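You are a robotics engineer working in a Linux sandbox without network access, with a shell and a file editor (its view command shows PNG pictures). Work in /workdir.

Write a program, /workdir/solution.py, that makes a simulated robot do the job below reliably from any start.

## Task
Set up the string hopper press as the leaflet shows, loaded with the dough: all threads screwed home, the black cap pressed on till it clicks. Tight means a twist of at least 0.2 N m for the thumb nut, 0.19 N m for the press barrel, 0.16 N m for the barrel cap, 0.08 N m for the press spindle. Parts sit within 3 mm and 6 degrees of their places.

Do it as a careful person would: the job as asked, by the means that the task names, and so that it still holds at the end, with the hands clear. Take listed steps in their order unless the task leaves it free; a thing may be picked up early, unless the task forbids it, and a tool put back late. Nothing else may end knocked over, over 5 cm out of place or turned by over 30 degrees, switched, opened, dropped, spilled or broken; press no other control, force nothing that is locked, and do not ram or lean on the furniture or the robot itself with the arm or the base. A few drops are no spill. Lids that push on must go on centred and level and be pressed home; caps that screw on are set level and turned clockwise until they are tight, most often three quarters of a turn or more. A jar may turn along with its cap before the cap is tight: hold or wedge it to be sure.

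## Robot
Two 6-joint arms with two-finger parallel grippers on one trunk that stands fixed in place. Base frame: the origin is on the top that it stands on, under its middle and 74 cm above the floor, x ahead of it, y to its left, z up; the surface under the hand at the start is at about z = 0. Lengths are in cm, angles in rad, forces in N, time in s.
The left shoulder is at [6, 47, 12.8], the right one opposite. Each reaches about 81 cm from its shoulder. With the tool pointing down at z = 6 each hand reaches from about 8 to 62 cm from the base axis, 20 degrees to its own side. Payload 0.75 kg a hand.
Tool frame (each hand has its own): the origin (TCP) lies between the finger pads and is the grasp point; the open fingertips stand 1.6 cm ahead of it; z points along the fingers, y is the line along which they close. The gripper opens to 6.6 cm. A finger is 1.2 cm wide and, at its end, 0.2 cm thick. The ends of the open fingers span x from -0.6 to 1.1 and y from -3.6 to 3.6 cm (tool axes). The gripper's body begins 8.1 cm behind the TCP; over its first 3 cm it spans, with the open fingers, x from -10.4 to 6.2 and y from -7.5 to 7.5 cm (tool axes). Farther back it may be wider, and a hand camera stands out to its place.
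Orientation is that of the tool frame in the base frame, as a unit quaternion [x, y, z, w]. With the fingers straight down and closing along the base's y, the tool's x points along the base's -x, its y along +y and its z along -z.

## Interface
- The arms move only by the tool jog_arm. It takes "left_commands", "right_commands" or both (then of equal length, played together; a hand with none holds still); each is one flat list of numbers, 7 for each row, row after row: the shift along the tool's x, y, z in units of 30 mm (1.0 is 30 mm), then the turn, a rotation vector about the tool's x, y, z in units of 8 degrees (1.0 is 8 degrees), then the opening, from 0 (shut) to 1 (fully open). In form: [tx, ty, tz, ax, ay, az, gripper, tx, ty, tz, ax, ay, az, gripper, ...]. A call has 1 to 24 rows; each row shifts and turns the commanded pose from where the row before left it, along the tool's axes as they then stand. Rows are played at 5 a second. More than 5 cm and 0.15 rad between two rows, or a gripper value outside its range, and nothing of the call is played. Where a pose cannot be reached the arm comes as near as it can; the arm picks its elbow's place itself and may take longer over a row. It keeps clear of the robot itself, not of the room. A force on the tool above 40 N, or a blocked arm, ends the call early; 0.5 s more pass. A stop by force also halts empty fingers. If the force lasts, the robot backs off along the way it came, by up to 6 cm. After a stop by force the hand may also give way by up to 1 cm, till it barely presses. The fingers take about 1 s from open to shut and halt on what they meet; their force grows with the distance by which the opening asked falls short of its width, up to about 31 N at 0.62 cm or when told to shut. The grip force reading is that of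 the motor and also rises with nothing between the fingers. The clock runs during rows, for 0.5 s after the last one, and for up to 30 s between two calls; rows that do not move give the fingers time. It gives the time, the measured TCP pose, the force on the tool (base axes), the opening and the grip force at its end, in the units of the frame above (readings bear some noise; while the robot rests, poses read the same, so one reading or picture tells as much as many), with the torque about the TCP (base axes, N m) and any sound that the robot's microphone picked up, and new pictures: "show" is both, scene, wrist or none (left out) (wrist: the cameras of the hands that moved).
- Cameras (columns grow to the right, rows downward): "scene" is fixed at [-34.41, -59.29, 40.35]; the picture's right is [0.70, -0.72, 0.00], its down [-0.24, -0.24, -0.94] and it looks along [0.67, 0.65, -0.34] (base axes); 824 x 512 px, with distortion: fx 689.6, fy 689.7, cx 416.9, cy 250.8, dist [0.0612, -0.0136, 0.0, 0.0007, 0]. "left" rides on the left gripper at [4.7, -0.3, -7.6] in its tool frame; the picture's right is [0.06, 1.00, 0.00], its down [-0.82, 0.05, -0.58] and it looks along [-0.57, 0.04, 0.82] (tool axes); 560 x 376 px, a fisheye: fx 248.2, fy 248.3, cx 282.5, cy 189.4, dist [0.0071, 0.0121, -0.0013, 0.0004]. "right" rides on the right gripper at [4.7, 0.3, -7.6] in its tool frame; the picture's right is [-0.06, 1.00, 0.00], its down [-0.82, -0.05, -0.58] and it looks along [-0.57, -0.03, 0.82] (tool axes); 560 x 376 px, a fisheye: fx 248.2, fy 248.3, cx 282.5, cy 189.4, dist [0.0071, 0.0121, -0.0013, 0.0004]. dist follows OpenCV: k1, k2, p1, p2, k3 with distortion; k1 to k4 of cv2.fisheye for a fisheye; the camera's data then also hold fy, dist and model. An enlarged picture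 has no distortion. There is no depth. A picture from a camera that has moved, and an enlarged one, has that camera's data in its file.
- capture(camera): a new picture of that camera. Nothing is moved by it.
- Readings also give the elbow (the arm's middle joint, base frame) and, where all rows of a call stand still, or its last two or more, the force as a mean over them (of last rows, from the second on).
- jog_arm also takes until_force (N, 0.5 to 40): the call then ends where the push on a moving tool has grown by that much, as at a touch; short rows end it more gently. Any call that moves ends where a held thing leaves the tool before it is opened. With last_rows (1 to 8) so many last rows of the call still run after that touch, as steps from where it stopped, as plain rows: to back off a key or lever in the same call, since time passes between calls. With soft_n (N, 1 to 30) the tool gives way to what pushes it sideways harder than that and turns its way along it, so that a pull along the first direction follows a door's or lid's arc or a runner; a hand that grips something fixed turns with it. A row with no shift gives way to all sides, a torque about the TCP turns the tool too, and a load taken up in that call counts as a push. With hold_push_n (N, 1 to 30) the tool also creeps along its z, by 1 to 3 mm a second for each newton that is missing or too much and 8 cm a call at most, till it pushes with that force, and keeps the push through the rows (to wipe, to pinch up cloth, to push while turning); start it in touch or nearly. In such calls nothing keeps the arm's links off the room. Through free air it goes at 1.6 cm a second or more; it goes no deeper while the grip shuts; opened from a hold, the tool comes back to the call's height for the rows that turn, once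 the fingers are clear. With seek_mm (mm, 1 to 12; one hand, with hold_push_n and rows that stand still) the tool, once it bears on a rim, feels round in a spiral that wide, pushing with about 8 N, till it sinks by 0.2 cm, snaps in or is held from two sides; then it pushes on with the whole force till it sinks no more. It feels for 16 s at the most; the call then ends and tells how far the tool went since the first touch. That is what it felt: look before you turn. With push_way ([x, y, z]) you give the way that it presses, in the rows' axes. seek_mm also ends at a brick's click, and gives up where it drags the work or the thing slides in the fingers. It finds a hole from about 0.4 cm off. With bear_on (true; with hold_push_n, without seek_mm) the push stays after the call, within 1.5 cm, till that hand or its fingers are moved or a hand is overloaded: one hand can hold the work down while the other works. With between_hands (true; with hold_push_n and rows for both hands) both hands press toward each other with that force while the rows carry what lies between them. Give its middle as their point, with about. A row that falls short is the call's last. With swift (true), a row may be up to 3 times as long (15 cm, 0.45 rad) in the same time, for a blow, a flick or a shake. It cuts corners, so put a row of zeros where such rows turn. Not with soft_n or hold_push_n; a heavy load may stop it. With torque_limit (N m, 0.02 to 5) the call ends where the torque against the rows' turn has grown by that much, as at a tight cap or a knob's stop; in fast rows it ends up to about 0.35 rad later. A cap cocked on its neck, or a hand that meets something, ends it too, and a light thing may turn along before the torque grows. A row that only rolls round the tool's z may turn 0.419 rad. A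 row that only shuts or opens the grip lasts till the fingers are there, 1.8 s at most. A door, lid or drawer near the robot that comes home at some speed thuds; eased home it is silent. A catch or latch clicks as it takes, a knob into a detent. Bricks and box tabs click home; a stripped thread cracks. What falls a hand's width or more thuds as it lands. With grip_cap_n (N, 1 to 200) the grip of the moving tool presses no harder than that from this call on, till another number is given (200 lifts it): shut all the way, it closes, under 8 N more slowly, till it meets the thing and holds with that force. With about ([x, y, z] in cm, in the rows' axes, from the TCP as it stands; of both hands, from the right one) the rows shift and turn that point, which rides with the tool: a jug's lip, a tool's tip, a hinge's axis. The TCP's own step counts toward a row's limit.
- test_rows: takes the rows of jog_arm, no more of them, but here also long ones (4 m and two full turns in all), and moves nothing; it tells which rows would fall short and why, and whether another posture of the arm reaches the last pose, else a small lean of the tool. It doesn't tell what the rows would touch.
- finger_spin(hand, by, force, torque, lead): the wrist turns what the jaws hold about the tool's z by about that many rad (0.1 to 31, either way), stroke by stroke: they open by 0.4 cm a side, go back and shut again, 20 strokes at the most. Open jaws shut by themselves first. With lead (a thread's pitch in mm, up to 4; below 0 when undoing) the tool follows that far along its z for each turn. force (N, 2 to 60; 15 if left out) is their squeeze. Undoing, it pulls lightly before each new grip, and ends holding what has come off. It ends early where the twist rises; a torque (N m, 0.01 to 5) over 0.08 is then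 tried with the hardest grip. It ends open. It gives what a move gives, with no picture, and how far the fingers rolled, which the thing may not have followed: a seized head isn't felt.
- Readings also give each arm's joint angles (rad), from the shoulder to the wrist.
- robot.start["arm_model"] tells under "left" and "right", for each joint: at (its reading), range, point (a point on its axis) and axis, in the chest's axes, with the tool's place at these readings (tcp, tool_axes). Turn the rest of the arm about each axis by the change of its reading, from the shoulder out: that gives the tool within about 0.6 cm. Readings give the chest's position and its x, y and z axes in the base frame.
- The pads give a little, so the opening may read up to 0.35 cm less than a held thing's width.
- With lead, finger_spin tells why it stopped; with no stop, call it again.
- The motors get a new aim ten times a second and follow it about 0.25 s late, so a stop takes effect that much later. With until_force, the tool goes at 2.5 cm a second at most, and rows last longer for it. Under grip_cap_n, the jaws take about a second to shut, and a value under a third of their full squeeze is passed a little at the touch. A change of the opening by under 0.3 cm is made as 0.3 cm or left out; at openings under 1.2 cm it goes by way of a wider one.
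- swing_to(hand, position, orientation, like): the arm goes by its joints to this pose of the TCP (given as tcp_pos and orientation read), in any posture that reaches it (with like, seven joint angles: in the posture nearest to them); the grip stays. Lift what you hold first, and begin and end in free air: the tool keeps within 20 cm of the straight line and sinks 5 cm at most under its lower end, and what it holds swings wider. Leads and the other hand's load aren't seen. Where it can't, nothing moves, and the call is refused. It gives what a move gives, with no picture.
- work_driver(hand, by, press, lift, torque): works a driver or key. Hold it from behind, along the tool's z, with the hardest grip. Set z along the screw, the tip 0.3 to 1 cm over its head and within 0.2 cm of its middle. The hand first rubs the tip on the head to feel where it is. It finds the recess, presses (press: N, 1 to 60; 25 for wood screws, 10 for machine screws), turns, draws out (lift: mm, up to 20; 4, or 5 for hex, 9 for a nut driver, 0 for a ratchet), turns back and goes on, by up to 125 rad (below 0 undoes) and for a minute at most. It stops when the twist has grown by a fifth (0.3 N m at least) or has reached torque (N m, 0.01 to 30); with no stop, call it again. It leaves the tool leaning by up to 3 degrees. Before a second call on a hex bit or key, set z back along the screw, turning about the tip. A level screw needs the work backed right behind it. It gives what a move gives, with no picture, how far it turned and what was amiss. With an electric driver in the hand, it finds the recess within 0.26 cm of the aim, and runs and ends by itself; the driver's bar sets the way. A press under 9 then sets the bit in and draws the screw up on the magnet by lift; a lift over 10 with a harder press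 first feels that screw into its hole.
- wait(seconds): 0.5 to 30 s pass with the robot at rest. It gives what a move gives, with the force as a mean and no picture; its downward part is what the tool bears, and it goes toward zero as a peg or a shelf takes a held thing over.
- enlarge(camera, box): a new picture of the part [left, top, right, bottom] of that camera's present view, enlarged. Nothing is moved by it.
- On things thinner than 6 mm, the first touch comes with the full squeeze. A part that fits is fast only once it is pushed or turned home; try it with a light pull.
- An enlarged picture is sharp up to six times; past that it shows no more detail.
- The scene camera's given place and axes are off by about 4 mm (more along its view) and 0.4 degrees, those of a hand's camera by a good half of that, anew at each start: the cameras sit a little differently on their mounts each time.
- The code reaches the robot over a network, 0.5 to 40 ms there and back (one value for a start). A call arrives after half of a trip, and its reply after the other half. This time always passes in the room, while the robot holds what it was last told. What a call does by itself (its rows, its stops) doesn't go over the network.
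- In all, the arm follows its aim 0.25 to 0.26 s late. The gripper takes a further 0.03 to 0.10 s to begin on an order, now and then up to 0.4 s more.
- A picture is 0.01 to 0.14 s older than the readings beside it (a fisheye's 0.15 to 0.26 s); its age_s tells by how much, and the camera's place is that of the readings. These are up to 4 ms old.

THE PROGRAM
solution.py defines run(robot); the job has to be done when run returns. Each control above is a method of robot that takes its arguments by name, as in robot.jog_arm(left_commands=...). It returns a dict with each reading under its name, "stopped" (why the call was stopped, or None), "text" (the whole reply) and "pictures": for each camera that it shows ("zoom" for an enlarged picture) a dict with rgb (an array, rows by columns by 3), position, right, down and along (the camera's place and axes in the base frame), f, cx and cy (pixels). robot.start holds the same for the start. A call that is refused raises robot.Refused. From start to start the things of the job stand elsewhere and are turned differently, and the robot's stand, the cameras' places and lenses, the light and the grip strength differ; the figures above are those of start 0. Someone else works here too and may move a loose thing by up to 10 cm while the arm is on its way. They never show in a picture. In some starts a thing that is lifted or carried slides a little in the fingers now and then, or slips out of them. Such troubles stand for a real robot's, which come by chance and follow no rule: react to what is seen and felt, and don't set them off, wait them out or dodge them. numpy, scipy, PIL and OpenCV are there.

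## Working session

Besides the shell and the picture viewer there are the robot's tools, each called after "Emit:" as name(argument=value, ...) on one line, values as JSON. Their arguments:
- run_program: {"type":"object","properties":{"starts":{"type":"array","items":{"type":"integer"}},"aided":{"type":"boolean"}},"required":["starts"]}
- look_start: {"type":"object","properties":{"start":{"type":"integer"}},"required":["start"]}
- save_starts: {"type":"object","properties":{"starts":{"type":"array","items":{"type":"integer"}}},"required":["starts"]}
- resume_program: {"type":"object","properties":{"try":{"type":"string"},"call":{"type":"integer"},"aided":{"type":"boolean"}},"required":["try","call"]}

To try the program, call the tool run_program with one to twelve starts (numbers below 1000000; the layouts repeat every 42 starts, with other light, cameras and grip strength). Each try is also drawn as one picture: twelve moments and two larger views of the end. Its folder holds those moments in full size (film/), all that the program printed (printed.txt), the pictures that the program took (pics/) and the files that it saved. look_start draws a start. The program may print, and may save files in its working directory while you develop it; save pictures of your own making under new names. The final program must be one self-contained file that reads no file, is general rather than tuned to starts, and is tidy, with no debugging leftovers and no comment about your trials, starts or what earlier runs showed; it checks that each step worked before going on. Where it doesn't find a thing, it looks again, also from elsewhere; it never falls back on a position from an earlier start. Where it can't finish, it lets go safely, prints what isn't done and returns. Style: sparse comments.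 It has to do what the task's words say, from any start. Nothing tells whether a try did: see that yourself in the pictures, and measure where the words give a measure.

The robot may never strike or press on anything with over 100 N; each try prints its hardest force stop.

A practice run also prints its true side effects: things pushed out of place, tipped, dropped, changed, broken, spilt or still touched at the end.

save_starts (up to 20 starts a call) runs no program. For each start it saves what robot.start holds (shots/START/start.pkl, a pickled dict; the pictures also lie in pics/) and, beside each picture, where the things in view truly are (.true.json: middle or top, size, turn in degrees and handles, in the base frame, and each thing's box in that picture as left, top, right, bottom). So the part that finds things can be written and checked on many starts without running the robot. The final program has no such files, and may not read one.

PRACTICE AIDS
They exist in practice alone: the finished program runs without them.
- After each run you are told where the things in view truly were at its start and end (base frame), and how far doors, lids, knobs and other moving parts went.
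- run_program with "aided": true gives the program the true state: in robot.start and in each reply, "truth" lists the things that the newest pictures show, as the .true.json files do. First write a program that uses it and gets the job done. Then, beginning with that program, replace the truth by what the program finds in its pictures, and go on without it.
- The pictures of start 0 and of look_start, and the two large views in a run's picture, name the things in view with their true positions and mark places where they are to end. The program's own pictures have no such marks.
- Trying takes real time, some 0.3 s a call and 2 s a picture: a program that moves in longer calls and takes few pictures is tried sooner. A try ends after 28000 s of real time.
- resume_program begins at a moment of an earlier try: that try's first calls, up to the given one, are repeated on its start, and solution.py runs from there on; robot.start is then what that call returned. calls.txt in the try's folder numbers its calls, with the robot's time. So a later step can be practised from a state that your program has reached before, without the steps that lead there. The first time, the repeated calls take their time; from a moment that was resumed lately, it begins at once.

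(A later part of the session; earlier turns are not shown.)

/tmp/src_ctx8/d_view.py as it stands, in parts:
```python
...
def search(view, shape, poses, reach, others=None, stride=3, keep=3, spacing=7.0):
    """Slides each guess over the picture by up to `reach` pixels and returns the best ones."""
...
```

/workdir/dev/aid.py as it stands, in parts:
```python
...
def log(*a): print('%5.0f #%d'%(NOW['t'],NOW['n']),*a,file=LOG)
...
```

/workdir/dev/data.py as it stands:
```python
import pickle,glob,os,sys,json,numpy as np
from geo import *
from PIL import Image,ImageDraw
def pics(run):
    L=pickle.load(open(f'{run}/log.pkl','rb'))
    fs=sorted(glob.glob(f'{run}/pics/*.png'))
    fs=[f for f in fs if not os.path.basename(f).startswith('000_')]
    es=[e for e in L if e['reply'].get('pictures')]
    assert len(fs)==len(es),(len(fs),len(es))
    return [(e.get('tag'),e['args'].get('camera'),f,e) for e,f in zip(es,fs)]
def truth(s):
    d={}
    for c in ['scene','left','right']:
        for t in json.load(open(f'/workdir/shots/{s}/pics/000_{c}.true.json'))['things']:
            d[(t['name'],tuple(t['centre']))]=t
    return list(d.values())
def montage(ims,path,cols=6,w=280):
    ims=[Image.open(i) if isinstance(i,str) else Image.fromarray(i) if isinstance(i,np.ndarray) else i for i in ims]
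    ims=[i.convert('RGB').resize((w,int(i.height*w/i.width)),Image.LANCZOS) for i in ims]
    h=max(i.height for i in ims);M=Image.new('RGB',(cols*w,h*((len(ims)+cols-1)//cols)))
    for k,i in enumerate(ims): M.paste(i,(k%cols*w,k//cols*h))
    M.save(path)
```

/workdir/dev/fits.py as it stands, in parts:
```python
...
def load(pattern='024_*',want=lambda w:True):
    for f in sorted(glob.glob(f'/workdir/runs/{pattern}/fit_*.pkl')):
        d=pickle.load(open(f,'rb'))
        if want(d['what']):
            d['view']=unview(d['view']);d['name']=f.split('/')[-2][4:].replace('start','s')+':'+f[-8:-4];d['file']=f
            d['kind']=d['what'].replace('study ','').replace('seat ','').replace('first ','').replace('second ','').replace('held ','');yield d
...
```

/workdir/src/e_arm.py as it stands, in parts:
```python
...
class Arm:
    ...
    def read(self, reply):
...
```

```bash
cd /workdir && python - <<'EOF'
import glob,re
for f in sorted(glob.glob('runs/0[12]*/log.txt')):
    step=None;tg=0;L=open(f).read().split('\n')
    for i,l in enumerate(L):
        if '=====' in l: step=l.split('===== ')[1].strip()
        if re.search(r' grip [lr] off',l): tg=int(l.split()[0])
        if '!!' in l and 'left the tool' in l or 'has slid' in l:
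            nxt=next((m for m in L[i:] if ' found ' in m and step and step.split()[-1] in m),'')
            print(f[5:-8],step,'dt',int(l.split()[0])-tg,'slid' if 'slid' in l else 'OUT','| prev:',L[i-1][12:40],'|',nxt[12:90] if 'slid' not in l else '')
EOF
cat src/d_view.py
```

```text
016_start3 ribbon disc dt 9 OUT | prev: eld ribbon disc l score 0.79 | 
018_start2 None dt 532 OUT | prev: ack h 1.19 q5 -2.688 lead -0 | 
024_start0 dough dt 53 OUT | prev: ough r 0.69 n225 [ 0.08  0.  | ound dough 1.26 [ 37. -25.   3.] ERR [-0.23 -0.53 -0.04] tilt 1/0
024_start0 dough dt 20 slid | prev: eld dough r 0.48 n137 [ 0.29 | 
024_start11 saucer dt 2 OUT | prev: rip l off [ 0.11  0.12 -0.01 | ound saucer 1.56 [35. 42.  2.] ERR [0.41 0.06 0.17] tilt 0/0
024_start11 dough dt 53 OUT | prev: ough r 0.88 n226 [ 0.05 -0.0 | found dough 1.33 [ 28. -17.   3.] ERR [ 0.1   0.08 -0.03] tilt 0/0
024_start11 dough dt 85 OUT | prev: ough r 0.60 n226 [ 0.01 -0.1 | found dough 1.33 [ 28. -17.   3.] ERR [ 0.1   0.08 -0.03] tilt 0/0
024_start11 dough dt 167 OUT | prev: dough r 0.58 n178 [ 0.15  0. | 
027_start20 saucer dt 2 OUT | prev: rip r off [0.16 0.16 0.3 ] [ | ound saucer 1.51 [16.  6.  3.] ERR [-0.09  0.23  0.08] tilt 0/0
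027_start21 first nut dt 23 slid | prev: eld first nut l 0.31 n161 [- | 
028_start20 spindle dt 2 OUT | prev: grip r off [-0.04  0.26  0.0 | found spindle 1.36 [ 49. -25.   2.] ERR [0.04 0.03 0.16] tilt 81/80
028_start22 bridge dt 5 OUT | prev: eld bridge l 0.61 n546 [ 0.1 | ound bridge 1.62 [42. 24.  2.] ERR [-0.21 -0.    0.06] tilt 5/5
028_start22 barrel dt 22 slid | prev: held barrel r 0.51 n344 [-0. | 
028_start22 barrel dt 60 slid | prev: held barrel r 0.52 n338 [ 0. | 
028_start27 bridge dt 7 OUT | prev: eld bridge l 0.71 n571 [-0.0 | ound bridge 1.62 [39. 19.  2.] ERR [ 0.09 -0.04  0.03] tilt 0/0 dyaw 0
028_start27 steel disc dt 10 OUT | prev: held steel disc r 0.77 n381  | found steel disc 1.17 [ 44. -17.   3.] ERR [ 24.65 -19.76  -5.55] tilt 180/0
029_start27 None dt 1536 OUT | prev: centred l off [-0.01  0.03   | 


# ---------------------------------------------------------------- pictures

class View:
    """One picture; `pose` is the camera's frame in the base frame."""

    def __init__(self, picture):
        self.rgb = picture["rgb"]
        self.pose = frame(orthonormal(np.array([picture[k] for k in ("right", "down", "along")]).T),
                          picture["position"])
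        self.f = np.array([picture["f"], picture.get("fy", picture["f"])])
        self.centre = np.array([picture["cx"], picture["cy"]])
        self.fisheye = np.array(picture["dist"][:4]) if picture.get("model") == "fisheye" else None
        self.size = np.array(self.rgb.shape[1::-1])
        self.free = np.ones(self.rgb.shape[:2], np.uint8)

    @lru_cache(32)
    def reduced(self, factor):
        small = copy.copy(self)
        small.size, small.f, small.centre = self.size // factor, self.f / factor, (self.centre + 0.5) / factor - 0.5
        small.rgb, small.free = (cv2.resize(m[:small.size[1] * factor, :small.size[0] * factor], small.size,
                                            interpolation=cv2.INTER_AREA) for m in (self.rgb, self.free))
        return small

    def bulge(self, angle):
        return 1 + np.polyval(np.r_[self.fisheye[::-1], 0], angle ** 2)

    def pixels(self, points):
        """Points in the camera's axes to pixels."""
        if self.fisheye is None:
            return points[..., :2] / np.maximum(points[..., 2:], 1e-3) * self.f + self.centre
        r = norm(points[..., :2], axis=-1, keepdims=True) + 1e-9
        angle = np.arctan2(r, points[..., 2:])
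        return points[..., :2] / r * angle * self.bulge(angle) * self.f + self.centre

    def rays(self, pixels):
        flat = (np.asarray(pixels, float) - self.centre) / self.f
        if self.fisheye is None:
            return unit(np.concatenate([flat, np.ones_like(flat[..., :1])], -1))
        angle = r = norm(flat, axis=-1, keepdims=True) + 1e-9
        for _ in range(6):
            angle = r / self.bulge(angle)
        return np.concatenate([flat / r * np.sin(angle), np.cos(angle)], -1)

    def project(self, points):
        return self.pixels(carry(inverse(self.pose), points))

    def ground(self, pixels, z):
        rays, eye = self.rays_out(pixels), self.pose[:3, 3]
        return eye + rays * ((z - eye[2]) / np.minimum(rays[..., 2], -1e-3))[..., None]

    def shows(self, pixels, border=3):
        inside = ((pixels > border) & (pixels < self.size - 1 - border)).all(-1)
        u = np.clip(pixels, 0, self.size - 1).astype(int)
        return inside & (self.free[u[..., 1], u[..., 0]] > 0)

    def rays_out(self, pixels):
        return self.rays(pixels) @ self.pose[:3, :3].T

    @lru_cache(6)
    def light(self, blur):
        """The logarithms of red, green and blue."""
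        return cv2.split(cv2.GaussianBlur(np.log(self.rgb.astype(np.float32) + 14), (0, 0), blur))

    def sample(self, picture, points):
        """A picture's values at a grid of points, and where they are seen."""
        pixels = self.project(points).astype(np.float32)
        return cv2.remap(picture, pixels, None, cv2.INTER_LINEAR), self.shows(pixels)

    @lru_cache(16)
    def tensor(self, blur):
        """Colour structure tensor (xx, xy, yy) in units of the picture's usual grain."""
        r, g, b = self.light(blur)
        light = cv2.merge([(r + g + b) / 3, (r - b) * 0.8, (r + b) * 0.6 - g * 1.2])
        gx, gy = (cv2.Sobel(light, cv2.CV_32F, *d, scale=blur / 8) for d in ((1, 0), (0, 1)))
        J = cv2.merge([cv2.transform(m, np.ones((1, 3))) for m in (gx * gx, gx * gy, gy * gy)])
        usual = np.median((J[::4, ::4, 0] + J[::4, ::4, 2])[self.rgb[::4, ::4].max(2) > 40], overwrite_input=True)
        return J / np.float32(np.clip(np.nan_to_num(usual) * 9, 0.012 ** 2, 0.03 ** 2))

    @lru_cache(16)
    def tint(self, colour, blur):
        r, g, b = self.light(blur)
        return {"brass": g - b + 1.5 * np.maximum(g - 5.2, 0), "steel": b - r, "red": r - g, "white": b, "black": -r}[colour]

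    @lru_cache(4)
    def responses(self, blur, spread):
        """Edge strength across each of eight directions, thickened by `spread` pixels."""
        J, maps = self.tensor(blur), []
        for a in np.arange(8) * np.pi / 8:
            c, s = np.cos(2 * a), np.sin(2 * a)
            lead = np.maximum(cv2.transform(J, np.array([[1.25 * c - 0.25, 2.5 * s, -1.25 * c - 0.25]])), 0)
            m = cv2.dilate(lead / (lead + 1), np.ones((spread, spread), np.uint8))
            m = cv2.GaussianBlur(m, (0, 0), spread / 3)
            maps.append(np.where(self.free > 0, m - 0.6 * cv2.blur(m, (8 * spread, 8 * spread)), 0))
        return np.array(maps, np.float32)


def outline(view, shape, pose, spacing, others=None):
    """Visible edges of a shape: points, pixels, outward normals, and the colour inside its contour."""
    local = inverse(pose) @ view.pose
    eye = local[:3, 3]
    p, t, colour, tag = shape.edges(eye, spacing * norm(eye - shape.middle) / view.f[0])
    back = inverse(local)
    pixels = view.pixels(carry(back, p))
    along = view.pixels(carry(back, p + 0.01 * t)) - pixels
    points = carry(pose, p)
    keep = view.shows(pixels)
    if others is not None and keep.any():
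        behind = others.first_hit(view.pose[:3, 3], points - view.pose[:3, 3])
        keep &= behind > 0.995
        colour = np.where(np.isinf(behind), colour, 0)
    return points[keep], pixels[keep], unit(along[keep, ::-1] * [-1, 1]), colour[keep], tag[keep]


def peaks(view, pixels, normals, colour, reach, blur):
    """Edge peaks along each normal: their offsets in pixels and their strengths from 0 to 1."""
    steps = np.arange(-reach, reach + 0.1, 0.5 * blur)
    at = (pixels[:, None] + steps[:, None] * normals[:, None]).astype(np.float32)
    J = cv2.remap(view.tensor(blur), at, None, cv2.INTER_LINEAR)
    nx, ny = normals[:, :1], normals[:, 1:]
    across = J[..., 0] * nx * nx + 2 * J[..., 1] * nx * ny + J[..., 2] * ny * ny
    lead = np.maximum(across - 5 * (J[..., 0] + J[..., 2] - across), 0)[:, 1:-1]
    e = np.sqrt(np.maximum(across, 0))
    a, b, c = e[:, :-2], e[:, 1:-1], e[:, 2:]
    top = (b > a) & (b >= c) & view.shows(at[:, 1:-1], 1)
    offsets = steps[1:-1] + 0.25 * blur * np.where(top, (a - c) / np.minimum(a - 2 * b + c, -1e-9), 0)
    strength = np.where(top, lead / (lead + 1), 0)
    for k in set(colour) - {0}:
        tint = cv2.remap(view.tint(COLOURS[k], blur), at[colour == k], None, cv2.INTER_LINEAR)
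        strength[colour == k] *= np.clip(0.3 + 12 * (tint[:, :-2] - tint[:, 2:]), 0.05, 1)
    best = np.argsort(-strength * np.exp(-0.5 * (offsets / reach) ** 2), 1)[:, :5]
    return np.take_along_axis(offsets, best, 1), np.take_along_axis(strength, best, 1)


def sensitivity(view, points, normals, about):
    """How far each edge point moves along its normal for a shift and a turn about a point."""
    local = carry(inverse(view.pose), points)
    here = view.pixels(local)
    push = np.stack([((view.pixels(local + 1e-3 * axis) - here) * normals).sum(1) for axis in (X, Y, Z)], 1)
    push = push @ view.pose[:3, :3].T * 1e3
    return np.c_[push, cross(points - about, push)]


class Fit:
    def __init__(self, pose, score=0.0, count=0, information=None, stray=0.0):
        self.pose, self.score, self.count, self.stray = pose, score, count, stray
        self.information = np.zeros((6, 6)) if information is None else information

    def merit(self):
        return (self.score - 0.1 - 0.004 * min(self.stray, 20)) * np.sqrt(self.count)


def belief(pose, place, angle, axes=None):
    """Information matrix for a frame known to within `place` cm and `angle` rad along its own axes."""
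    R = pose[:3, :3] if axes is None else axes
    information = np.zeros((6, 6))
    information[:3, :3] = R @ np.diag(np.ones(3) / np.square(place)) @ R.T
    information[3:, 3:] = R @ np.diag(np.ones(3) / np.square(angle)) @ R.T
    return information


def refine(views, shape, pose, prior, slack=6.0, others=None, anchor=None, spacing=5.0, finest=0.9):
    """Pulls a shape's edges onto those of the pictures, from `slack` pixels off."""
    anchor = pose if anchor is None else anchor
    sigma, result = max(slack, finest), Fit(pose)
    for last in range(2):
        while True:
            blur = 2.0 if sigma > 4.5 else 1.0
            found = []
            for view in views:
                points, pixels, normals, colour, _ = outline(view, shape, pose, spacing, others)
                if len(points):
                    found.append((sensitivity(view, points, normals, pose[:3, 3]),
                                  *peaks(view, pixels, normals, colour, 2.5 * sigma + 2, blur)))
            if sum(len(f[0]) for f in found) < 12:
                return Fit(pose)
            J, offsets, strength = [np.concatenate(column) for column in zip(*found)]
            step, off = np.zeros(6), difference(pose, anchor)
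            trust = min(0.25, 60 / len(J)) / sigma ** 2
            for _ in range(6):
                miss = offsets - (J @ step)[:, None]
                like = strength * np.exp(-0.5 * (miss / sigma) ** 2)
                share = like / (like.sum(1, keepdims=True) + 0.25)
                information = (J.T * share.sum(1)) @ J * trust
                step += np.linalg.solve(information + prior, J.T @ (share * miss).sum(1) * trust - prior @ (off + step))
            pose = stepped(pose, step)
            result = Fit(pose, float(like.max(1).mean()), len(J), information, (off + step) @ prior @ (off + step))
            if sigma <= finest:
                break
            sigma = max(finest, sigma * 0.6)
    return result


def search(view, shape, poses, reach, others=None, stride=3, keep=3, spacing=7.0):
    """Slides each guess over the picture by up to `reach` pixels and returns the best ones."""
    maps = view.responses(1.0 if stride < 4 else 2.0, stride + 1 - stride % 2 + 2)
    pad = int(reach) + stride
    padded = np.pad(maps, ((0, 0), (pad, pad), (pad, pad)))
    width, area = padded.shape[2], padded[0].size
    steps = np.arange(-(int(reach) // stride), int(reach) // stride + 1) * stride
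    du, dv = (g.ravel() for g in np.meshgrid(steps, steps))
    found = []
    for pose in poses:
        _, pixels, normals, colour, _ = outline(view, shape, pose, spacing, others)
        count = len(pixels)
        if count < 12:
            continue
        if count > 240:
            some = np.linspace(0, count - 1, 240).astype(int)
            pixels, normals = pixels[some], normals[some]
        way = np.round(np.arctan2(normals[:, 1], normals[:, 0]) / (np.pi / 8)).astype(int) % 8
        u, v = np.round(pixels + pad).astype(int).T
        score = padded.take((way * area + v * width + u)[:, None] + (dv * width + du)).mean(0)
        score -= 0.04 * (du ** 2 + dv ** 2) / max(reach, 1) ** 2
        k, middle = score.argmax(), pixels.mean(0)
        slide = view.pose @ frame(swing(view.rays(middle), view.rays(middle + [du[k], dv[k]]))) @ inverse(view.pose)
        found.append((Fit(slide @ pose, float(score[k]), count), pose))
    return sorted(found, key=lambda f: -f[0].score * f[0].count ** 0.3)[:keep]


def match(views, shape, guesses, place, angle, others=None, axes=None, keep=3):
    """The best fit of a shape that lies about `place` cm and `angle` rad from one of the guesses."""
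    view, best = views[-1], Fit(guesses[0])
    if np.max(place) < 0.7:
        best = refine(views, shape, guesses[0], belief(guesses[0], place, angle, axes), 4.0, others)
    scale = view.f[0] / norm(carry(guesses[0], shape.middle) - view.pose[:3, 3])
    reach = min(2.5 * np.max(place) * scale + 3, 150)
    stride = 2 if reach < 20 else 3 if reach < 45 else 5
    for start, guess in search(view, shape, guesses, reach, others, stride, keep):
        fit = refine(views, shape, start.pose, belief(guess, place, angle, axes), stride + 2.5, others, guess)
        best = max(best, fit, key=Fit.merit)
    return best


def polish(views, shape, fit, guess, place, angle, others=None):
    """Jolts a middling fit, which may have caught on neighbouring edges, in search of a better one near it."""
    prior = belief(guess, place, angle)
    for _ in range(3):
        first, R = fit, swing(Z, unit(carry(fit.pose, shape.middle) - views[-1].pose[:3, 3]))
        jolts = [(0.6 * R[:, 2], 0 * Z), (0 * Z, 0.5 * fit.pose[:3, 2])]
        jolts += [jolt for side in R.T[:2] for jolt in ((0.2 * side, 0 * Z), (0 * Z, 0.2 * side))]
        for by, vector in jolts:
            for sign in (1, -1) if fit.score < 0.62 else ():
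                start = moved(turned(fit.pose, sign * vector, shape.middle), sign * by)
                other = refine(views, shape, start, prior, 4.0, others, guess)
                fit = other if other.merit() > 1.02 * fit.merit() else fit
        if fit is first:
            break
    return fit
```

```bash
cd /workdir && python - <<'EOF'
import glob,re
for f in sorted(glob.glob('runs/028*/log.txt')):
    t=open(f).read();s=t[t.index('===== saucer'):t.index('===== bridge')]
    print(f[5:-8])
    for l in s.split('\n'):
        if re.search(r'hover|dip|sink|verify|seat sau|held|grip|mate',l) and 'SAVED' not in l: print('   ',l[6:135])
EOF
```

```text
028_start1
    #592 grip l off [-0.16 -0.27 -0.02] [-0.8 -0.4  0.3] gap 0.13 sq 32.8 F [ 6. -3. -0.]
    #595 held saucer l 0.83 n259 [-0.04  0.1  -0.08] [1.6 0.3 0.7] 
    #595 held saucer l 0.83 n260 [-0.11  0.1  -0.09] [1.6 0.7 1.7] 
    #609 mate l 0.69 n522 [ 0.04  0.03 -0.02] [-0.1  0.  -0.3] 
    #610 held saucer l 0.70 n280 [ 0.    0.   -0.07] [3.7 0.1 0. ] 
    #610 held saucer l 0.71 n280 [ 0.05  0.01 -0.03] [ 3.9  0.  -0.6] 
    #619 held saucer l 0.74 n300 [-0.01  0.01  0.06] [-2.7  0.1  0. ] 
    #619 held saucer l 0.74 n302 [-0.01  0.02  0.05] [-2.8  0.1  0.1] 
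    #622 hover l off [-0.02  0.01  0.02] [ 0.3 -0.3  0.3] gap 0.11 sq 33.7 F [-0.  5. -3.]
    #623 dip l off [ 0.   -0.06  0.17] [ 0.5 -0.1  0.3] gap 0.13 sq 32.7 F [-3. 10.  2.] 0.4
    #629 mate l 0.51 n518 [0.   0.06 0.01] [0.  0.1 0. ] 
    #629 seat saucer l 0.73 n391 [-0.06 -0.09 -0.03] [-0. -0. -0.] ERR [ 0.25 -0.05  0.06] tilt 0/0
    #629 verify l [0.49 0.08 0.01 0.  ] [ 0.1  -0.03 -0.02]
    #629 verify l [0.49 0.08 0.01 0.  ] [ 0.1  -0.03 -0.02]
    #629 verify l [0.49 0.08 0.01 0.  ] [ 0.1  -0.03 -0.02]
028_start20
    #576 grip l off [-0.06 -0.26 -0.03] [ 0.1 -0.2 -0.3] gap 0.13 sq 23.0 F [ 1. -0. -0.]
    #579 held saucer l 0.72 n278 [-0.07 -0.25  0.07] [-2.2  0.5 -4.5] 
    #579 held saucer l 0.73 n278 [-0.04 -0.26  0.09] [-2.3  0.6 -4.1] 
    #600 mate l 0.63 n551 [-0.01 -0.05 -0.09] [ 0.1  0.1 -0. ] 
    #601 held saucer l 0.67 n264 [-0.01 -0.03 -0.03] [-0.1  0.  -0. ] 
    #601 held saucer l 0.66 n265 [-0.02 -0.03 -0.04] [-0.1  0.1 -0.1] 
    #608 held saucer l 0.66 n264 [-0.   -0.01  0.  ] [-0.1  0.1  0. ] 
    #608 held saucer l 0.66 n267 [ 0.05 -0.01 -0.  ] [-0.1 -0.1  0.6] 
    #611 hover l off [ 0.02 -0.01 -0.02] [ 0.3 -0.1 -0.1] gap 0.13 sq 23.1 F [ 1. -4. -2.]
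    #612 dip l off [-0.03 -0.04  0.15] [ 0.4  0.1 -0.1] gap 0.13 sq 23.0 F [-1.  3.  5.] 0.4
    #618 mate l 0.48 n834 [-0.03  0.03  0.03] [-0.1  0.   0.1] 
    #618 seat saucer l 0.74 n337 [-0.27 -0.04 -0.02] [-0.   0.6  0. ] ERR [-0.24  0.3  -0.03] tilt 1/0
    #618 verify l [1.2  0.05 0.13 0.  ] [-0.26  0.07 -0.02]
    #624 mate l 0.42 n710 [0.04 0.04 0.  ] [0.  0.  0.1] 
    #624 seat saucer l 0.73 n467 [-0.29 -0.04  0.02] [-0.1  0.2  0. ] ERR [-0.24  0.27  0.04] tilt 0/0
    #628 mate l 0.50 n962 [ 0.02 -0.01  0.06] [-0.1 -0.1  0.2] 
    #628 seat saucer l 0.82 n406 [-0.26 -0.03 -0.01] [-0.1 -0.3  0. ] ERR [-0.22  0.18  0.01] tilt 1/0
    #632 mate l 0.48 n897 [-0.03 -0.02  0.05] [-0.1  0.1 -0. ] 
    #632 seat saucer l 0.63 n402 [-0.27 -0.04  0.  ] [-0.1  0.4 -0. ] ERR [-0.3   0.2   0.04] tilt 0/0
    #632 verify l [1.2  0.05 0.13 0.  ] [-0.26  0.07 -0.02]
    #632 verify l [1.31 0.06 0.05 0.  ] [-0.28  0.08  0.02]
    #632 verify l [1.22 0.03 0.06 0.  ] [-0.26  0.08 -0.01]
    #632 verify l [1.19 0.01 0.09 0.  ] [-0.25  0.07  0.  ]
    #632 verify l [1.22 0.03 0.06 0.  ] [-0.26  0.08 -0.01]
    #655 grip l off [-0.1  -0.02  0.01] [-0.1  0.1 -0.1] gap 0.13 sq 22.8 F [-1.  6. -1.]
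    #658 held saucer l 0.69 n170 [-0.06  0.17 -0.04] [2.  0.4 5.1] 
    #658 held saucer l 0.71 n170 [-0.05  0.2  -0.05] [2.2 0.6 4.8] 
    #680 mate l 0.65 n560 [-0.02 -0.01 -0.02] [-0.1  0.   0.3] 
    #681 held saucer l 0.70 n168 [-0.02  0.04  0.01] [0.1 0.4 0. ] 
    #681 held saucer l 0.70 n168 [-0.04  0.05  0.03] [0.2 0.5 0.2] 
    #705 held saucer l 0.71 n167 [ 0.   -0.01  0.03] [-0.2  0.1 -0.1] 
    #705 held saucer l 0.71 n167 [ 0.01 -0.01  0.05] [-0.1  0.1 -0.1] 
    #708 hover l off [-0.04 -0.04 -0.04] [ 0.1  0.1 -0.2] gap 0.13 sq 23.2 F [ 1. -4. -4.]
    #709 dip l off [-0.06 -0.06  0.11] [ 0.1  0.2 -0.2] gap 0.13 sq 22.6 F [-1.  4.  4.] 0.4
    #715 mate l 0.58 n453 [-0.06  0.   -0.03] [-0.1  0.1  0.3] 
    #715 seat saucer l 0.67 n317 [ 0.06 -0.05  0.01] [ 0.3  0.2 -0. ] ERR [-0.32  0.16  0.01] tilt 0/0
    #715 verify l [0.38 0.02 0.08 0.  ] [ 0.04 -0.07  0.01]
    #715 verify l [0.38 0.02 0.08 0.  ] [ 0.04 -0.07  0.01]
    #715 verify l [0.38 0.02 0.08 0.  ] [ 0.04 -0.07  0.01]
028_start22
    #399 grip l off [-0.02 -0.03  0.1 ] [ 0.2  0.2 -0.3] gap 0.28 sq 33.0 F [ 1.  0. -1.]
    #402 held saucer l 0.64 n278 [-0.   -0.07  0.06] [-0.9 -0.  -0.5] 
    #402 held saucer l 0.66 n278 [ 0.07 -0.08  0.06] [-1.  -0.2  0.4] 
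    #417 mate l 0.64 n462 [-0.09 -0.09 -0.03] [ 0.  -0.  -0.4] 
    #418 held saucer l 0.65 n282 [-0.01 -0.01  0.03] [-0.4 -2.  -2.3] 
    #418 held saucer l 0.66 n283 [ 0.09 -0.02  0.04] [-0.5 -2.3 -1. ] 
    #427 held saucer l 0.63 n272 [-0.    0.    0.04] [-0.1 -0.1 -0.1] 
    #427 held saucer l 0.64 n271 [ 0.05 -0.    0.05] [-0.2 -0.2  0.6] 
    #429 hover l off [0.   0.   0.04] [ 0.3  0.  -0. ] gap 0.24 sq 32.4 F [ 1. -1. -1.]
    #430 dip l off [0.13 0.09 0.21] [ 0.7 -0.   0.6] gap 0.24 sq 32.5 F [-1.  3.  2.] 0.4
    #436 mate l 0.54 n448 [-0.   -0.04  0.18] [ 0.1  0.1 -0.2] 
    #436 seat saucer l 0.66 n339 [ 0.13  0.06 -0.05] [0.4 0.2 0. ] ERR [-0.07 -0.12 -0.07] tilt 0/0
    #436 verify l [0.65 0.16 0.09 0.  ] [-0.14 -0.05 -0.05]
    #436 verify l [0.65 0.16 0.09 0.  ] [-0.14 -0.05 -0.05]
    #436 verify l [0.65 0.16 0.09 0.  ] [-0.14 -0.05 -0.05]
028_start23
    #586 grip l off [-0.17 -0.03 -0.22] [-0.5 -0.2 -0.3] gap 0.38 sq 29.8 F [ 4. -2.  1.]
    #589 held saucer l 0.71 n258 [-0.06  0.11  0.02] [-5.1 -0.3 -4.6] 
    #589 held saucer l 0.73 n261 [-0.23  0.11 -0.03] [-5.4  0.3 -2.5] 
    #604 mate l 0.66 n512 [-0.01  0.08  0.01] [-0.1  0.  -0.3] 
    #605 held saucer l 0.66 n317 [ 0.    0.01 -0.08] [ 0.9 -0.5  0.3] 
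    #605 held saucer l 0.66 n317 [ 0.01  0.01 -0.08] [ 0.9 -0.6  0.2] 
    #610 held saucer l 0.70 n303 [-0.01 -0.    0.01] [-1.  -0.  -0.4] 
    #610 held saucer l 0.70 n304 [-0.02 -0.    0.01] [-1.1 -0.  -0.3] 
    #610 hover l off [ 0.02  0.03 -0.04] [ 0.2 -0.   0. ] gap 0.32 sq 30.1 F [ 4. -8. -4.]
    #611 dip l off [-0.03  0.04  0.11] [ 0.3  0.2 -0. ] gap 0.32 sq 29.6 F [-3.  7.  4.] 0.4
    #617 mate l 0.52 n812 [-0.09 -0.12  0.02] [0.1 0.1 0.4] 
    #617 seat saucer l 0.68 n393 [-0.05  0.14  0.11] [-0.1 -0.1 -0. ] ERR [-0.18  0.01  0.  ] tilt 0/0
    #617 verify l [0.7  0.36 0.04 0.  ] [-0.13 -0.08  0.11]
    #617 verify l [0.7  0.36 0.04 0.  ] [-0.13 -0.08  0.11]
    #617 verify l [0.7  0.36 0.04 0.  ] [-0.13 -0.08  0.11]
028_start24
    #437 grip l off [ 0.02 -0.07  0.01] [ 0.1  0.2 -0.1] gap 0.26 sq 33.2 F [-0.  0. -0.]
    #440 held saucer l 0.56 n152 [-0.04  0.1  -0.04] [ 1.1 -1.7 -3.1] 
    #440 held saucer l 0.59 n154 [-0.09  0.14 -0.09] [ 1.1 -1.3 -2.6] 
    #456 mate l 0.66 n594 [ 0.07 -0.01 -0.04] [-0.1 -0.   0.2] 
    #457 held saucer l 0.57 n170 [ 0.02  0.07 -0.  ] [ 0.7  0.5 -0.7] 
    #457 held saucer l 0.58 n170 [ 0.09  0.08 -0.  ] [ 0.8  0.5 -1.5] 
    #463 held saucer l 0.58 n171 [0.01 0.02 0.01] [ 0.2  1.6 -1.2] 
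    #463 held saucer l 0.57 n172 [-0.    0.02  0.03] [ 0.3  1.8 -1. ] 
    #466 hover l off [-0.01  0.02  0.05] [-0.   0.  -0.1] gap 0.24 sq 32.7 F [ 2. -7. -4.]
    #467 dip l off [-0.04  0.19  0.08] [ 0.6  0.2 -0.3] gap 0.24 sq 33.1 F [0. 0. 6.] 0.4
    #473 mate l 0.49 n464 [0.14 0.01 0.11] [-0.2  0.2  0.2] 
    #473 seat saucer l 0.68 n345 [-0.23  0.2  -0.05] [ 0.  -0.3 -0. ] ERR [-0.78  0.15  0.05] tilt 0/0
    #473 verify l [1.4  0.18 0.08 0.  ] [ 0.25 -0.18 -0.05]
    #478 mate l 0.63 n541 [0.03 0.03 0.11] [0.2 0.  0.2] 
    #478 seat saucer l 0.77 n499 [-0.16  0.25 -0.06] [-0.6 -0.3 -0. ] ERR [-0.86  0.18  0.07] tilt 0/0
    #482 mate l 0.48 n539 [ 0.07 -0.04  0.17] [ 0.2  0.1 -0.1] 
    #482 seat saucer l 0.76 n437 [-0.18  0.22 -0.1 ] [-0.4 -0.8 -0. ] ERR [-0.8   0.14  0.07] tilt 1/0
    #486 mate l 0.55 n820 [-0.06 -0.    0.04] [0. 0. 0.] 
    #486 seat saucer l 0.65 n399 [-0.14  0.23  0.03] [-0.4 -0.1  0. ] ERR [-0.82  0.13  0.08] tilt 0/0
    #486 verify l [1.4  0.18 0.08 0.  ] [ 0.25 -0.18 -0.05]
    #486 verify l [1.4  0.21 0.15 0.  ] [ 0.19 -0.25 -0.06]
    #486 verify l [1.35 0.34 0.2  0.  ] [ 0.21 -0.21 -0.1 ]
    #486 verify l [1.25 0.09 0.08 0.  ] [ 0.16 -0.22  0.03]
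    #486 verify l [1.4  0.21 0.15 0.  ] [ 0.19 -0.25 -0.06]
    #506 grip r off [-0.05 -0.13  0.06] [-0.8  0.1 -0.1] gap 0.26 sq 32.5 F [-0. -1. -0.]
    #509 held saucer r 0.63 n260 [-0.   -0.19 -0.  ] [-1.1 -0.4  2.8] 
    #509 held saucer r 0.65 n259 [-0.12 -0.2   0.01] [-1.2  0.1  1.4] 
    #524 mate r 0.77 n441 [0.04 0.1  0.  ] [ 0.  -0.   0.1] 
    #525 held saucer r 0.69 n278 [ 0. -0.  0.] [0.2 0.  0. ] 
    #525 held saucer r 0.69 n278 [-0. -0.  0.] [0.2 0.  0. ] 
    #536 held saucer r 0.70 n273 [ 0.   -0.    0.02] [-0.1  0.1  0.1] 
    #536 held saucer r 0.70 n273 [ 0.   -0.    0.03] [-0.1  0.1  0.1] 
    #536 hover r off [0.01 0.01 0.06] [-0.4  0.  -0.3] gap 0.26 sq 33.4 F [2. 6. 2.]
    #537 dip r off [-0.07 -0.09  0.08] [-0.9  0.3 -0.3] gap 0.26 sq 33.1 F [-2. -4.  6.] 0.4
    #543 mate r 0.55 n861 [0.03 0.02 0.09] [0.1 0.2 0. ] 
    #543 seat saucer r 0.74 n349 [ 0.07 -0.2  -0.06] [-0.  -0.4 -0. ] ERR [-0.75  0.32  0.33] tilt 0/0
    #543 verify l [0.93 0.18 0.09 0.  ] [-0.08  0.19 -0.06]
    #543 verify l [0.93 0.18 0.09 0.  ] [-0.08  0.19 -0.06]
    #543 verify l [0.93 0.18 0.09 0.  ] [-0.08  0.19 -0.06]
028_start25
    #506 grip l off [-0.08 -0.06 -0.06] [-0.   0.7  0.2] gap 0.28 sq 33.6 F [-4.  4. -0.]
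    #509 held saucer l 0.73 n297 [ 0.01 -0.17 -0.01] [-1.6  0.1  0.5] 
    #509 held saucer l 0.74 n296 [ 0.01 -0.17 -0.01] [-1.6  0.1  0.6] 
    #527 mate l 0.71 n556 [-0.01 -0.03 -0.01] [-0.1 -0.  -0.2] 
    #528 held saucer l 0.79 n257 [-0.03  0.02 -0.07] [-5.5 -1.3 -0.7] 
    #528 held saucer l 0.80 n257 [-0.03  0.02 -0.03] [-5.8 -1.3 -0.6] 
    #533 held saucer l 0.81 n255 [ 0.01 -0.01  0.07] [2.5 0.2 0.6] 
    #533 held saucer l 0.81 n256 [-0.04 -0.01  0.07] [ 2.5  0.3 -0. ] 
    #533 hover l off [-0.04 -0.03 -0.01] [0.6 0.  0.3] gap 0.28 sq 32.9 F [  2. -10.  -2.]
    #534 dip l off [-0.08 -0.04  0.18] [0.6 0.  0.3] gap 0.28 sq 33.6 F [-0.  5.  8.] 0.4
    #540 mate l 0.64 n399 [-0.02 -0.05  0.08] [-0.   0.   0.2] 
    #540 seat saucer l 0.80 n309 [ 0.03 -0.08 -0.02] [-0.3  0.1  0. ] ERR [ 0.25 -0.07  0.2 ] tilt 0/0
    #540 verify l [0.37 0.07 0.06 0.  ] [ 0.06  0.05 -0.02]
    #540 verify l [0.37 0.07 0.06 0.  ] [ 0.06  0.05 -0.02]
    #540 verify l [0.37 0.07 0.06 0.  ] [ 0.06  0.05 -0.02]
028_start26
    #677 grip l off [ 0.12 -0.02 -0.01] [-0.  -0.3  0.3] gap 0.29 sq 32.6 F [ 3. -2.  0.]
    #680 held saucer l 0.66 n172 [-0.04  0.17 -0.  ] [ 0.8 -0.7  0.9] 
    #680 held saucer l 0.70 n174 [-0.05  0.22 -0.02] [ 1.1 -0.3  0.9] 
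    #691 mate l 0.67 n504 [-0.04  0.   -0.01] [-0.1  0.  -0.1] 
    #692 held saucer l 0.69 n179 [-0.02  0.06 -0.13] [4.1 0.2 0.2] 
    #692 held saucer l 0.69 n178 [-0.03  0.07 -0.11] [4.3 0.4 0.2] 
    #704 held saucer l 0.69 n185 [-0.    0.02  0.09] [-2.4  0.1 -0.3] 
    #704 held saucer l 0.69 n183 [-0.01  0.02  0.08] [-2.5  0.1 -0.2] 
    #713 hover l off [-0.05 -0.02  0.04] [-0.1 -0.1 -0. ] gap 0.29 sq 33.0 F [ 1. -2. -1.]
    #714 dip l off [-0.01 -0.04  0.14] [ 0. -0.  0.] gap 0.29 sq 32.5 F [-2.  3.  3.] 0.4
    #720 mate l 0.46 n568 [ 0.01 -0.22 -0.08] [-0.1  0.  -0.7] 
    #720 seat saucer l 0.72 n322 [0.08 0.08 0.09] [-0.3  0.1 -0. ] ERR [-0.52 -0.01  0.13] tilt 0/0
    #720 verify l [0.53 0.31 0.07 0.  ] [-0.1   0.05  0.09]
    #720 verify l [0.53 0.31 0.07 0.  ] [-0.1   0.05  0.09]
    #720 verify l [0.53 0.31 0.07 0.  ] [-0.1   0.05  0.09]
028_start27
    #554 grip l off [-0.02 -0.   -0.05] [ 0.2  0.4 -0.1] gap 0.26 sq 24.2 F [-0. -1. -1.]
    #557 held saucer l 0.78 n333 [-0.03 -0.11  0.01] [-1.7 -1.1  3.2] 
    #557 held saucer l 0.79 n332 [-0.08 -0.12  0.01] [-1.7 -0.9  2.6] 
    #573 mate l 0.74 n559 [ 0.01 -0.02  0.01] [ 0. -0. -0.] 
    #574 held saucer l 0.70 n273 [ 0.   -0.01 -0.01] [-0.2 -0.1 -0.1] 
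    #574 held saucer l 0.71 n271 [-0.05 -0.01 -0.02] [-0.2  0.1 -0.7] 
    #582 held saucer l 0.69 n271 [ 0. -0.  0.] [-0.1  0.   0. ] 
    #582 held saucer l 0.70 n274 [0.05 0.   0.01] [-0.1 -0.2  0.7] 
    #587 hover l off [ 0.   -0.03  0.  ] [-0.1 -0.1 -0.2] gap 0.26 sq 23.5 F [ 2. -4.  1.]
    #588 dip l off [-0.06  0.04  0.14] [0.2 0.2 0.3] gap 0.26 sq 24.5 F [-1.  5.  3.] 0.4
    #594 mate l 0.66 n519 [-0.02 -0.03  0.  ] [-0.1  0.   0.1] 
    #594 seat saucer l 0.70 n351 [-0.02 -0.08  0.  ] [-0.2  0.1  0. ] ERR [ 0.23  0.05 -0.03] tilt 0/0
    #594 verify l [0.37 0.01 0.04 0.  ] [ 0.07 -0.04  0.  ]
    #594 verify l [0.37 0.01 0.04 0.  ] [ 0.07 -0.04  0.  ]
    #594 verify l [0.37 0.01 0.04 0.  ] [ 0.07 -0.04  0.  ]
```

```bash
cd /workdir && cat src/b_solids.py | sed -n 1,192p; python - <<'EOF'
import pickle,glob,re,collections
import numpy as np
S=collections.defaultdict(list)
for f in glob.glob('runs/02[78]*/log.txt'):
    for l in open(f):
        m=re.search(r' seat (.*?) [lr] (\d\.\d+) n(\d+)',l)
        if m: S[m[1]].append((float(m[2]),int(m[3])))
for k,v in S.items(): v=np.array(v);print(k,len(v),np.percentile(v[:,0],[0,15,50,100]).round(2),np.percentile(v[:,1],[0,50]))
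import cv2
print(cv2.imread('runs/028_start27/fit_1354.jpg').shape)
EOF
```

```text
# ---------------------------------------------------------------- solids

class Lathe:
    """A solid of revolution about z; its outline runs anticlockwise in (r, z)."""

    def __init__(self, outline, faint=()):
        self.v = np.array(outline, float)
        self.d = np.roll(self.v, -1, 0) - self.v
        self.length = norm(self.d, axis=1)
        self.n = self.d[:, ::-1] * [1, -1] / self.length[:, None]
        before = np.roll(self.n, 1, 0)
        self.bend = np.arctan2(before[:, 0] * self.n[:, 1] - before[:, 1] * self.n[:, 0],
                               (before * self.n).sum(1))
        self.sharp = abs(self.bend) > 0.42
        self.sharp[list(faint)] = False
        self.face = self.v[:, 0] + self.d[:, 0] / 2 > 1e-6
        self.low = np.array([-self.v[:, 0].max()] * 2 + [self.v[:, 1].min()])
        self.high = np.array([self.v[:, 0].max()] * 2 + [self.v[:, 1].max()])

    def edges(self, eye, step):
        """Creases and outlines seen from the eye: points, tangents, outward normals, tags."""
        r, z = self.v.T
        count = np.where(r > 0, np.maximum(8, 2 * np.pi * r / step), 0).astype(int)
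        i = np.repeat(np.arange(len(r)), count)
        a = (np.arange(len(i)) - (np.cumsum(count) - count)[i] + 0.37 * i) / count[i] * 2 * np.pi
        c, s = np.cos(a), np.sin(a)
        sight = np.c_[eye[0] * c + eye[1] * s - r[i], eye[2] - z[i]]
        f0, f1 = (sight * self.n[i - 1]).sum(1) > 0, (sight * self.n[i]).sum(1) > 0
        keep = (self.sharp[i] & f0 & f1) | ((self.bend[i] > 0) & (f0 != f1))
        i, c, s = i[keep], c[keep], s[keep]
        n = unit(self.n[i - 1] + self.n[i])
        rims = (np.c_[r[i] * c, r[i] * s, z[i]], np.c_[-s, c, 0 * c],
                np.c_[n[:, 0] * c, n[:, 0] * s, n[:, 1]], i + 0.0)
        cosine = ((self.n * self.v).sum(1) - self.n[:, 1] * eye[2]) / (self.n[:, 0] * np.hypot(*eye[:2]) + 1e-9)
        count = np.where(self.face & (abs(cosine) < 1) & (self.n[:, 0] > 0), self.length / step + 0.5, 0).astype(int)
        i = np.repeat(np.arange(len(r)), count)
        u = np.tile((np.arange(len(i)) - (np.cumsum(count) - count)[i] + 0.5) / count[i], 2)
        a = np.arctan2(eye[1], eye[0]) + np.r_[np.arccos(cosine[i]), -np.arccos(cosine[i])]
        i, c, s = np.tile(i, 2), np.cos(a), np.sin(a)
        p, d, n = self.v[i] + u[:, None] * self.d[i], self.d[i] / self.length[i, None], self.n[i]
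        sides = [np.c_[w[:, 0] * c, w[:, 0] * s, w[:, 1]] for w in (p, d, n)] + [i + u]
        return [np.concatenate(pair) for pair in zip(rims, sides)]

    def first_hit(self, eye, rays):
        v, d, (nr, nz) = self.v[self.face], self.d[self.face], self.n[self.face].T
        c = nr * v[:, 0] + nz * (v[:, 1] - eye[2])
        flat, mixed, own = (rays[:, :2] ** 2).sum(1)[:, None], (rays[:, :2] @ eye[:2])[:, None], eye[:2] @ eye[:2]
        up = rays[:, 2:]
        A, B, C = nr ** 2 * flat - (nz * up) ** 2 + 1e-12, nr ** 2 * mixed + nz * up * c, nr ** 2 * own - c ** 2
        root = np.sqrt(np.maximum(B * B - A * C, 0))
        best = np.inf
        for t in ((-B - root) / A, (-B + root) / A):
            r = np.sqrt(np.maximum(own + t * (2 * mixed + t * flat), 0)) - v[:, 0]
            z = eye[2] + t * up - v[:, 1]
            along = (r * d[:, 0] + z * d[:, 1]) / (d ** 2).sum(1)
            good = (t > 0) & (along >= 0) & (along <= 1) & (abs(r * nr + z * nz) < 1e-4)
            best = np.minimum(best, np.where(good, t, np.inf).min(1))
        return best

    def distance(self, points):
        q = np.c_[np.hypot(points[:, 0], points[:, 1]), points[:, 2]][:, None] - self.v
        u = np.clip((q * self.d).sum(2) / self.length ** 2, 0, 1)
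        gap = norm(q - u[..., None] * self.d, axis=2)[:, self.face].min(1)
        z = q[..., 1]
        crossed = ((z > 0) != (z > self.d[:, 1])) & (q[..., 0] < z * self.d[:, 0] / (self.d[:, 1] + 1e-12))
        return np.where(crossed.sum(1) % 2, -gap, gap)


def slab(eye, rays, low, high):
    a, b = (low - eye) / (rays + 1e-12), (high - eye) / (rays + 1e-12)
    near, far = np.minimum(a, b).max(1), np.maximum(a, b).min(1)
    return np.where((near < far) & (far > 0), near, np.inf)


class Block:
    def __init__(self, low, high, drawn=True):
        self.low, self.high, self.drawn = np.array(low, float), np.array(high, float), drawn

    def edges(self, eye, step):
        found = [[np.zeros((0, 3))] * 3 + [np.zeros(0)]]
        ends = self.low, self.high
        for k in range(3 * self.drawn):
            i, j = (k + 1) % 3, (k + 2) % 3
            count = max(1, int((self.high[k] - self.low[k]) / step))
            for a, b in ((0, 0), (0, 1), (1, 0), (1, 1)):
                if (eye[i] - ends[a][i]) * (a - 0.5) > 0 or (eye[j] - ends[b][j]) * (b - 0.5) > 0:
                    p, t, n = np.zeros((3, count, 3))
                    p[:, k] = self.low[k] + (np.arange(count) + 0.5) / count * (self.high[k] - self.low[k])
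                    p[:, i], p[:, j], t[:, k], n[:, i], n[:, j] = ends[a][i], ends[b][j], 1, a - 0.5, b - 0.5
                    found.append([p, t, n, np.zeros(count)])
        return [np.concatenate(column) for column in zip(*found)]

    def first_hit(self, eye, rays):
        return slab(eye, rays, self.low, self.high)

    def distance(self, points):
        out = np.maximum(self.low - points, points - self.high)
        return norm(np.maximum(out, 0), axis=1) + np.minimum(out.max(1), 0)


class Wire:
    """A line drawn on a face that looks toward `out`."""

    def __init__(self, corners, out=Z):
        self.corners, self.out = np.array(corners, float), unit(out)
        self.low, self.high = self.corners.min(0), self.corners.max(0)

    def edges(self, eye, step):
        d = np.diff(self.corners, axis=0)
        ends = np.r_[0, np.cumsum(norm(d, axis=1))]
        count = max(6, int(ends[-1] / step))
        tag = np.interp((np.arange(count) + 0.5) / count * ends[-1], ends, np.arange(len(ends)))
        i = tag.astype(int)
        return [self.corners[i] + d[i] * (tag - i)[:, None], unit(d[i]), np.tile(self.out, (count, 1)), tag]

    def first_hit(self, eye, rays):
        return np.full(len(rays), np.inf)

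    def distance(self, points):
        return np.full(len(points), np.inf)


class Squashed:
    """A solid made thinner by a factor along one direction."""

    def __init__(self, solid, way, factor):
        self.solid, self.low, self.high = solid, solid.low, solid.high
        self.squash, self.stretch = (np.eye(3) + (k - 1) * np.outer(way, way) for k in (factor, 1 / factor))

    def edges(self, eye, step):
        p, t, n, tag = self.solid.edges(eye @ self.stretch, step)
        return p @ self.squash, unit(t @ self.squash), unit(n @ self.stretch), tag

    def first_hit(self, eye, rays):
        return self.solid.first_hit(eye @ self.stretch, rays @ self.stretch)


CORNERS = np.indices((2, 2, 2)).reshape(3, -1).T
COLOURS = [None, "brass", "steel", "white", "red", "black"]


class Shape:
    """Several solids, each in a frame of its own."""

    def __init__(self, *pieces, colour=None):
        self.pieces = [(p, np.eye(4), colour) if not isinstance(p, tuple) else (*p, colour)[:3] for p in pieces]
        corners = np.array([carry(M, np.where(CORNERS, solid.high, solid.low)) for solid, M, _ in self.pieces])
        self.boxes = np.stack([corners.min(1), corners.max(1)], 1)
        self.low, self.high = corners.min((0, 1)), corners.max((0, 1))
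        self.corners = np.where(CORNERS, self.high, self.low)
        self.middle, self.radius = (self.low + self.high) / 2, norm(self.high - self.low) / 2

    def placed(self, M):
        return Shape(*[(solid, M @ own, colour) for solid, own, colour in self.pieces])

    def __add__(self, other):
        return Shape(*self.pieces, *other.pieces)

    def first_hit(self, eye, rays):
        best = np.full(len(rays), np.inf)
        for solid, M, _ in self.pieces:
            o, d = (eye - M[:3, 3]) @ M[:3, :3], rays @ M[:3, :3]
            near = np.flatnonzero(slab(o, d, solid.low - 0.01, solid.high + 0.01) < best)
            if len(near):
                best[near] = np.minimum(best[near], solid.first_hit(o, d[near]))
        return best

    def edges(self, eye, step):
        found = []
        for k, (solid, M, colour) in enumerate(self.pieces):
            p, t, n, tag = solid.edges((eye - M[:3, 3]) @ M[:3, :3], step)
            found.append([carry(M, p), t @ M[:3, :3].T, n @ M[:3, :3].T, tag + 100 * k,
                          np.full(len(p), COLOURS.index(colour))])
        p, t, n, tag, colour = [np.concatenate(column) for column in zip(*found)]
        behind = self.first_hit(eye, p + 0.02 * n - eye)
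        t *= np.where((cross(p - eye, t) * n).sum(1) > 0, 1, -1)[:, None]
        seen = behind > 1
        return p[seen], t[seen], np.where(np.isinf(behind), colour, 0)[seen], tag[seen]

    def distance(self, points, within=3.0):
        best = np.full(len(points), within, float)
        low, high = points - best[:, None], points + best[:, None]
        close = ((self.boxes[:, 0] < high.max(0)) & (self.boxes[:, 1] > low.min(0))).all(1)
        for k in np.flatnonzero(close):
            (solid, M, _), box = self.pieces[k], self.boxes[k]
            near = np.flatnonzero((low[:, 2] < box[1, 2]) & (high[:, 0] > box[0, 0]) & (low[:, 0] < box[1, 0])
                                  & (high[:, 1] > box[0, 1]) & (low[:, 1] < box[1, 1]))
            if len(near):
                best[near] = np.minimum(best[near], solid.distance((points[near] - M[:3, 3]) @ M[:3, :3]))
        return best
star disc 16 [0.6  0.66 0.73 0.82] [430.  472.5]
ribbon disc 16 [0.63 0.68 0.72 0.85] [440. 475.]
noodle disc 16 [0.56 0.66 0.72 0.87] [418. 464.]
saucer 32 [0.63 0.67 0.73 0.89] [309. 366.]
bridge 16 [0.64 0.65 0.67 0.72] [406. 432.]
first nut 15 [0.28 0.29 0.36 0.45] [184. 214.]
second nut 15 [0.28 0.3  0.38 0.41] [184. 200.]
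steel disc 25 [0.56 0.64 0.76 0.86] [325. 383.]
dough 14 [0.62 0.66 0.79 0.95] [120.  163.5]
barrel 25 [0.53 0.55 0.62 0.71] [390. 464.]
piston 14 [0.54 0.59 0.69 0.78] [150.  183.5]
cap 20 [0.51 0.57 0.59 0.67] [373.  412.5]
spindle 26 [0.33 0.38 0.46 0.53] [168.  196.5]
wheel 13 [0.63 0.68 0.7  0.81] [404. 462.]
black cap 13 [0.69 0.7  0.77 0.86] [165. 177.]
(186, 186, 3)
```

```bash
cd /workdir && python - <<'EOF'
import pickle
for n in (1354,1360,1367,1345,1652):
    d=pickle.load(open(f'runs/028_start27/fit_{n}.pkl','rb'));v=d['views'][0] if d['views'] else d['view'];print(d['what'],v['size'],v['f'])
EOF
cat dev/lib.py | head -40
```

```text
study steel disc [560 560] [1041.5 1041.5]
steel disc [560 560] [715.4 715.4]
held steel disc [560 560] [551.4 551.4]
seat second nut [560 560] [764.3 764.3]
study steel disc [560 560] [1027.9 1027.9]
import sys,glob,json,pickle,os,time
for _f in sorted(glob.glob('/workdir/src/*.py')): exec(compile(open(_f).read(),_f,'exec'),globals())
from PIL import Image
np.set_printoptions(precision=3,suppress=True,linewidth=200)
from data import pics,truth,montage
def loadpic(path):
    path=path.replace('.png','').replace('.json','')
    d=json.load(open(path+'.json')); d['rgb']=np.array(Image.open(path+'.png').convert('RGB')); return d
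def draw(view,items,scale=1,gain=1.0,mask=True):
    im=np.clip(view.rgb*gain,0,255).astype(np.uint8).copy()
    if mask: im[view.free==0]=im[view.free==0]//2+np.array([0,0,60],np.uint8)
    if scale!=1: im=cv2.resize(im,None,fx=scale,fy=scale,interpolation=cv2.INTER_CUBIC)
    cols=[(0,255,0),(0,255,255),(255,0,255),(255,0,0),(60,120,255)]
    for k,it in enumerate(items):
        _,px,nr,co,_=outline(view,it[0],it[1],4.0/scale*1.5,it[2] if len(it)>2 else None)
        for u in (px+.5)*scale-.5: cv2.circle(im,tuple(int(round(x*16)) for x in u),12,cols[k%5],-1,cv2.LINE_AA,4)
    return im
def label(im,t):
    cv2.putText(im,t,(4,18),cv2.FONT_HERSHEY_SIMPLEX,.6,(0,0,0),3); cv2.putText(im,t,(4,18),cv2.FONT_HERSHEY_SIMPLEX,.6,(255,255,255),1); return im
def readpose(r,h): return frame(Rotation.from_quat(r[h+'_orientation']).as_matrix(),r[h+'_tcp_pos'])
def darkmask(v):
    d=(cv2.GaussianBlur(v.rgb,(0,0),1.5).astype(int)); m=((d.max(2)<75)&(d[...,0]-d[...,2]<14)).astype(np.uint8)
    m=cv2.morphologyEx(m,cv2.MORPH_OPEN,np.ones((5,5),np.uint8))
    n,l,st,_=cv2.connectedComponentsWithStats(m)
    m=np.isin(l,[i for i in range(1,n) if st[i,4]>1500]).astype(np.uint8)
    v.free=1-cv2.dilate(m,np.ones((7,7),np.uint8))
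def truepose(t):
    return frame(turn(Z*t['yaw']*DEG),[t['centre'][0],t['centre'][1],t['foot_top_z'][0]])
```

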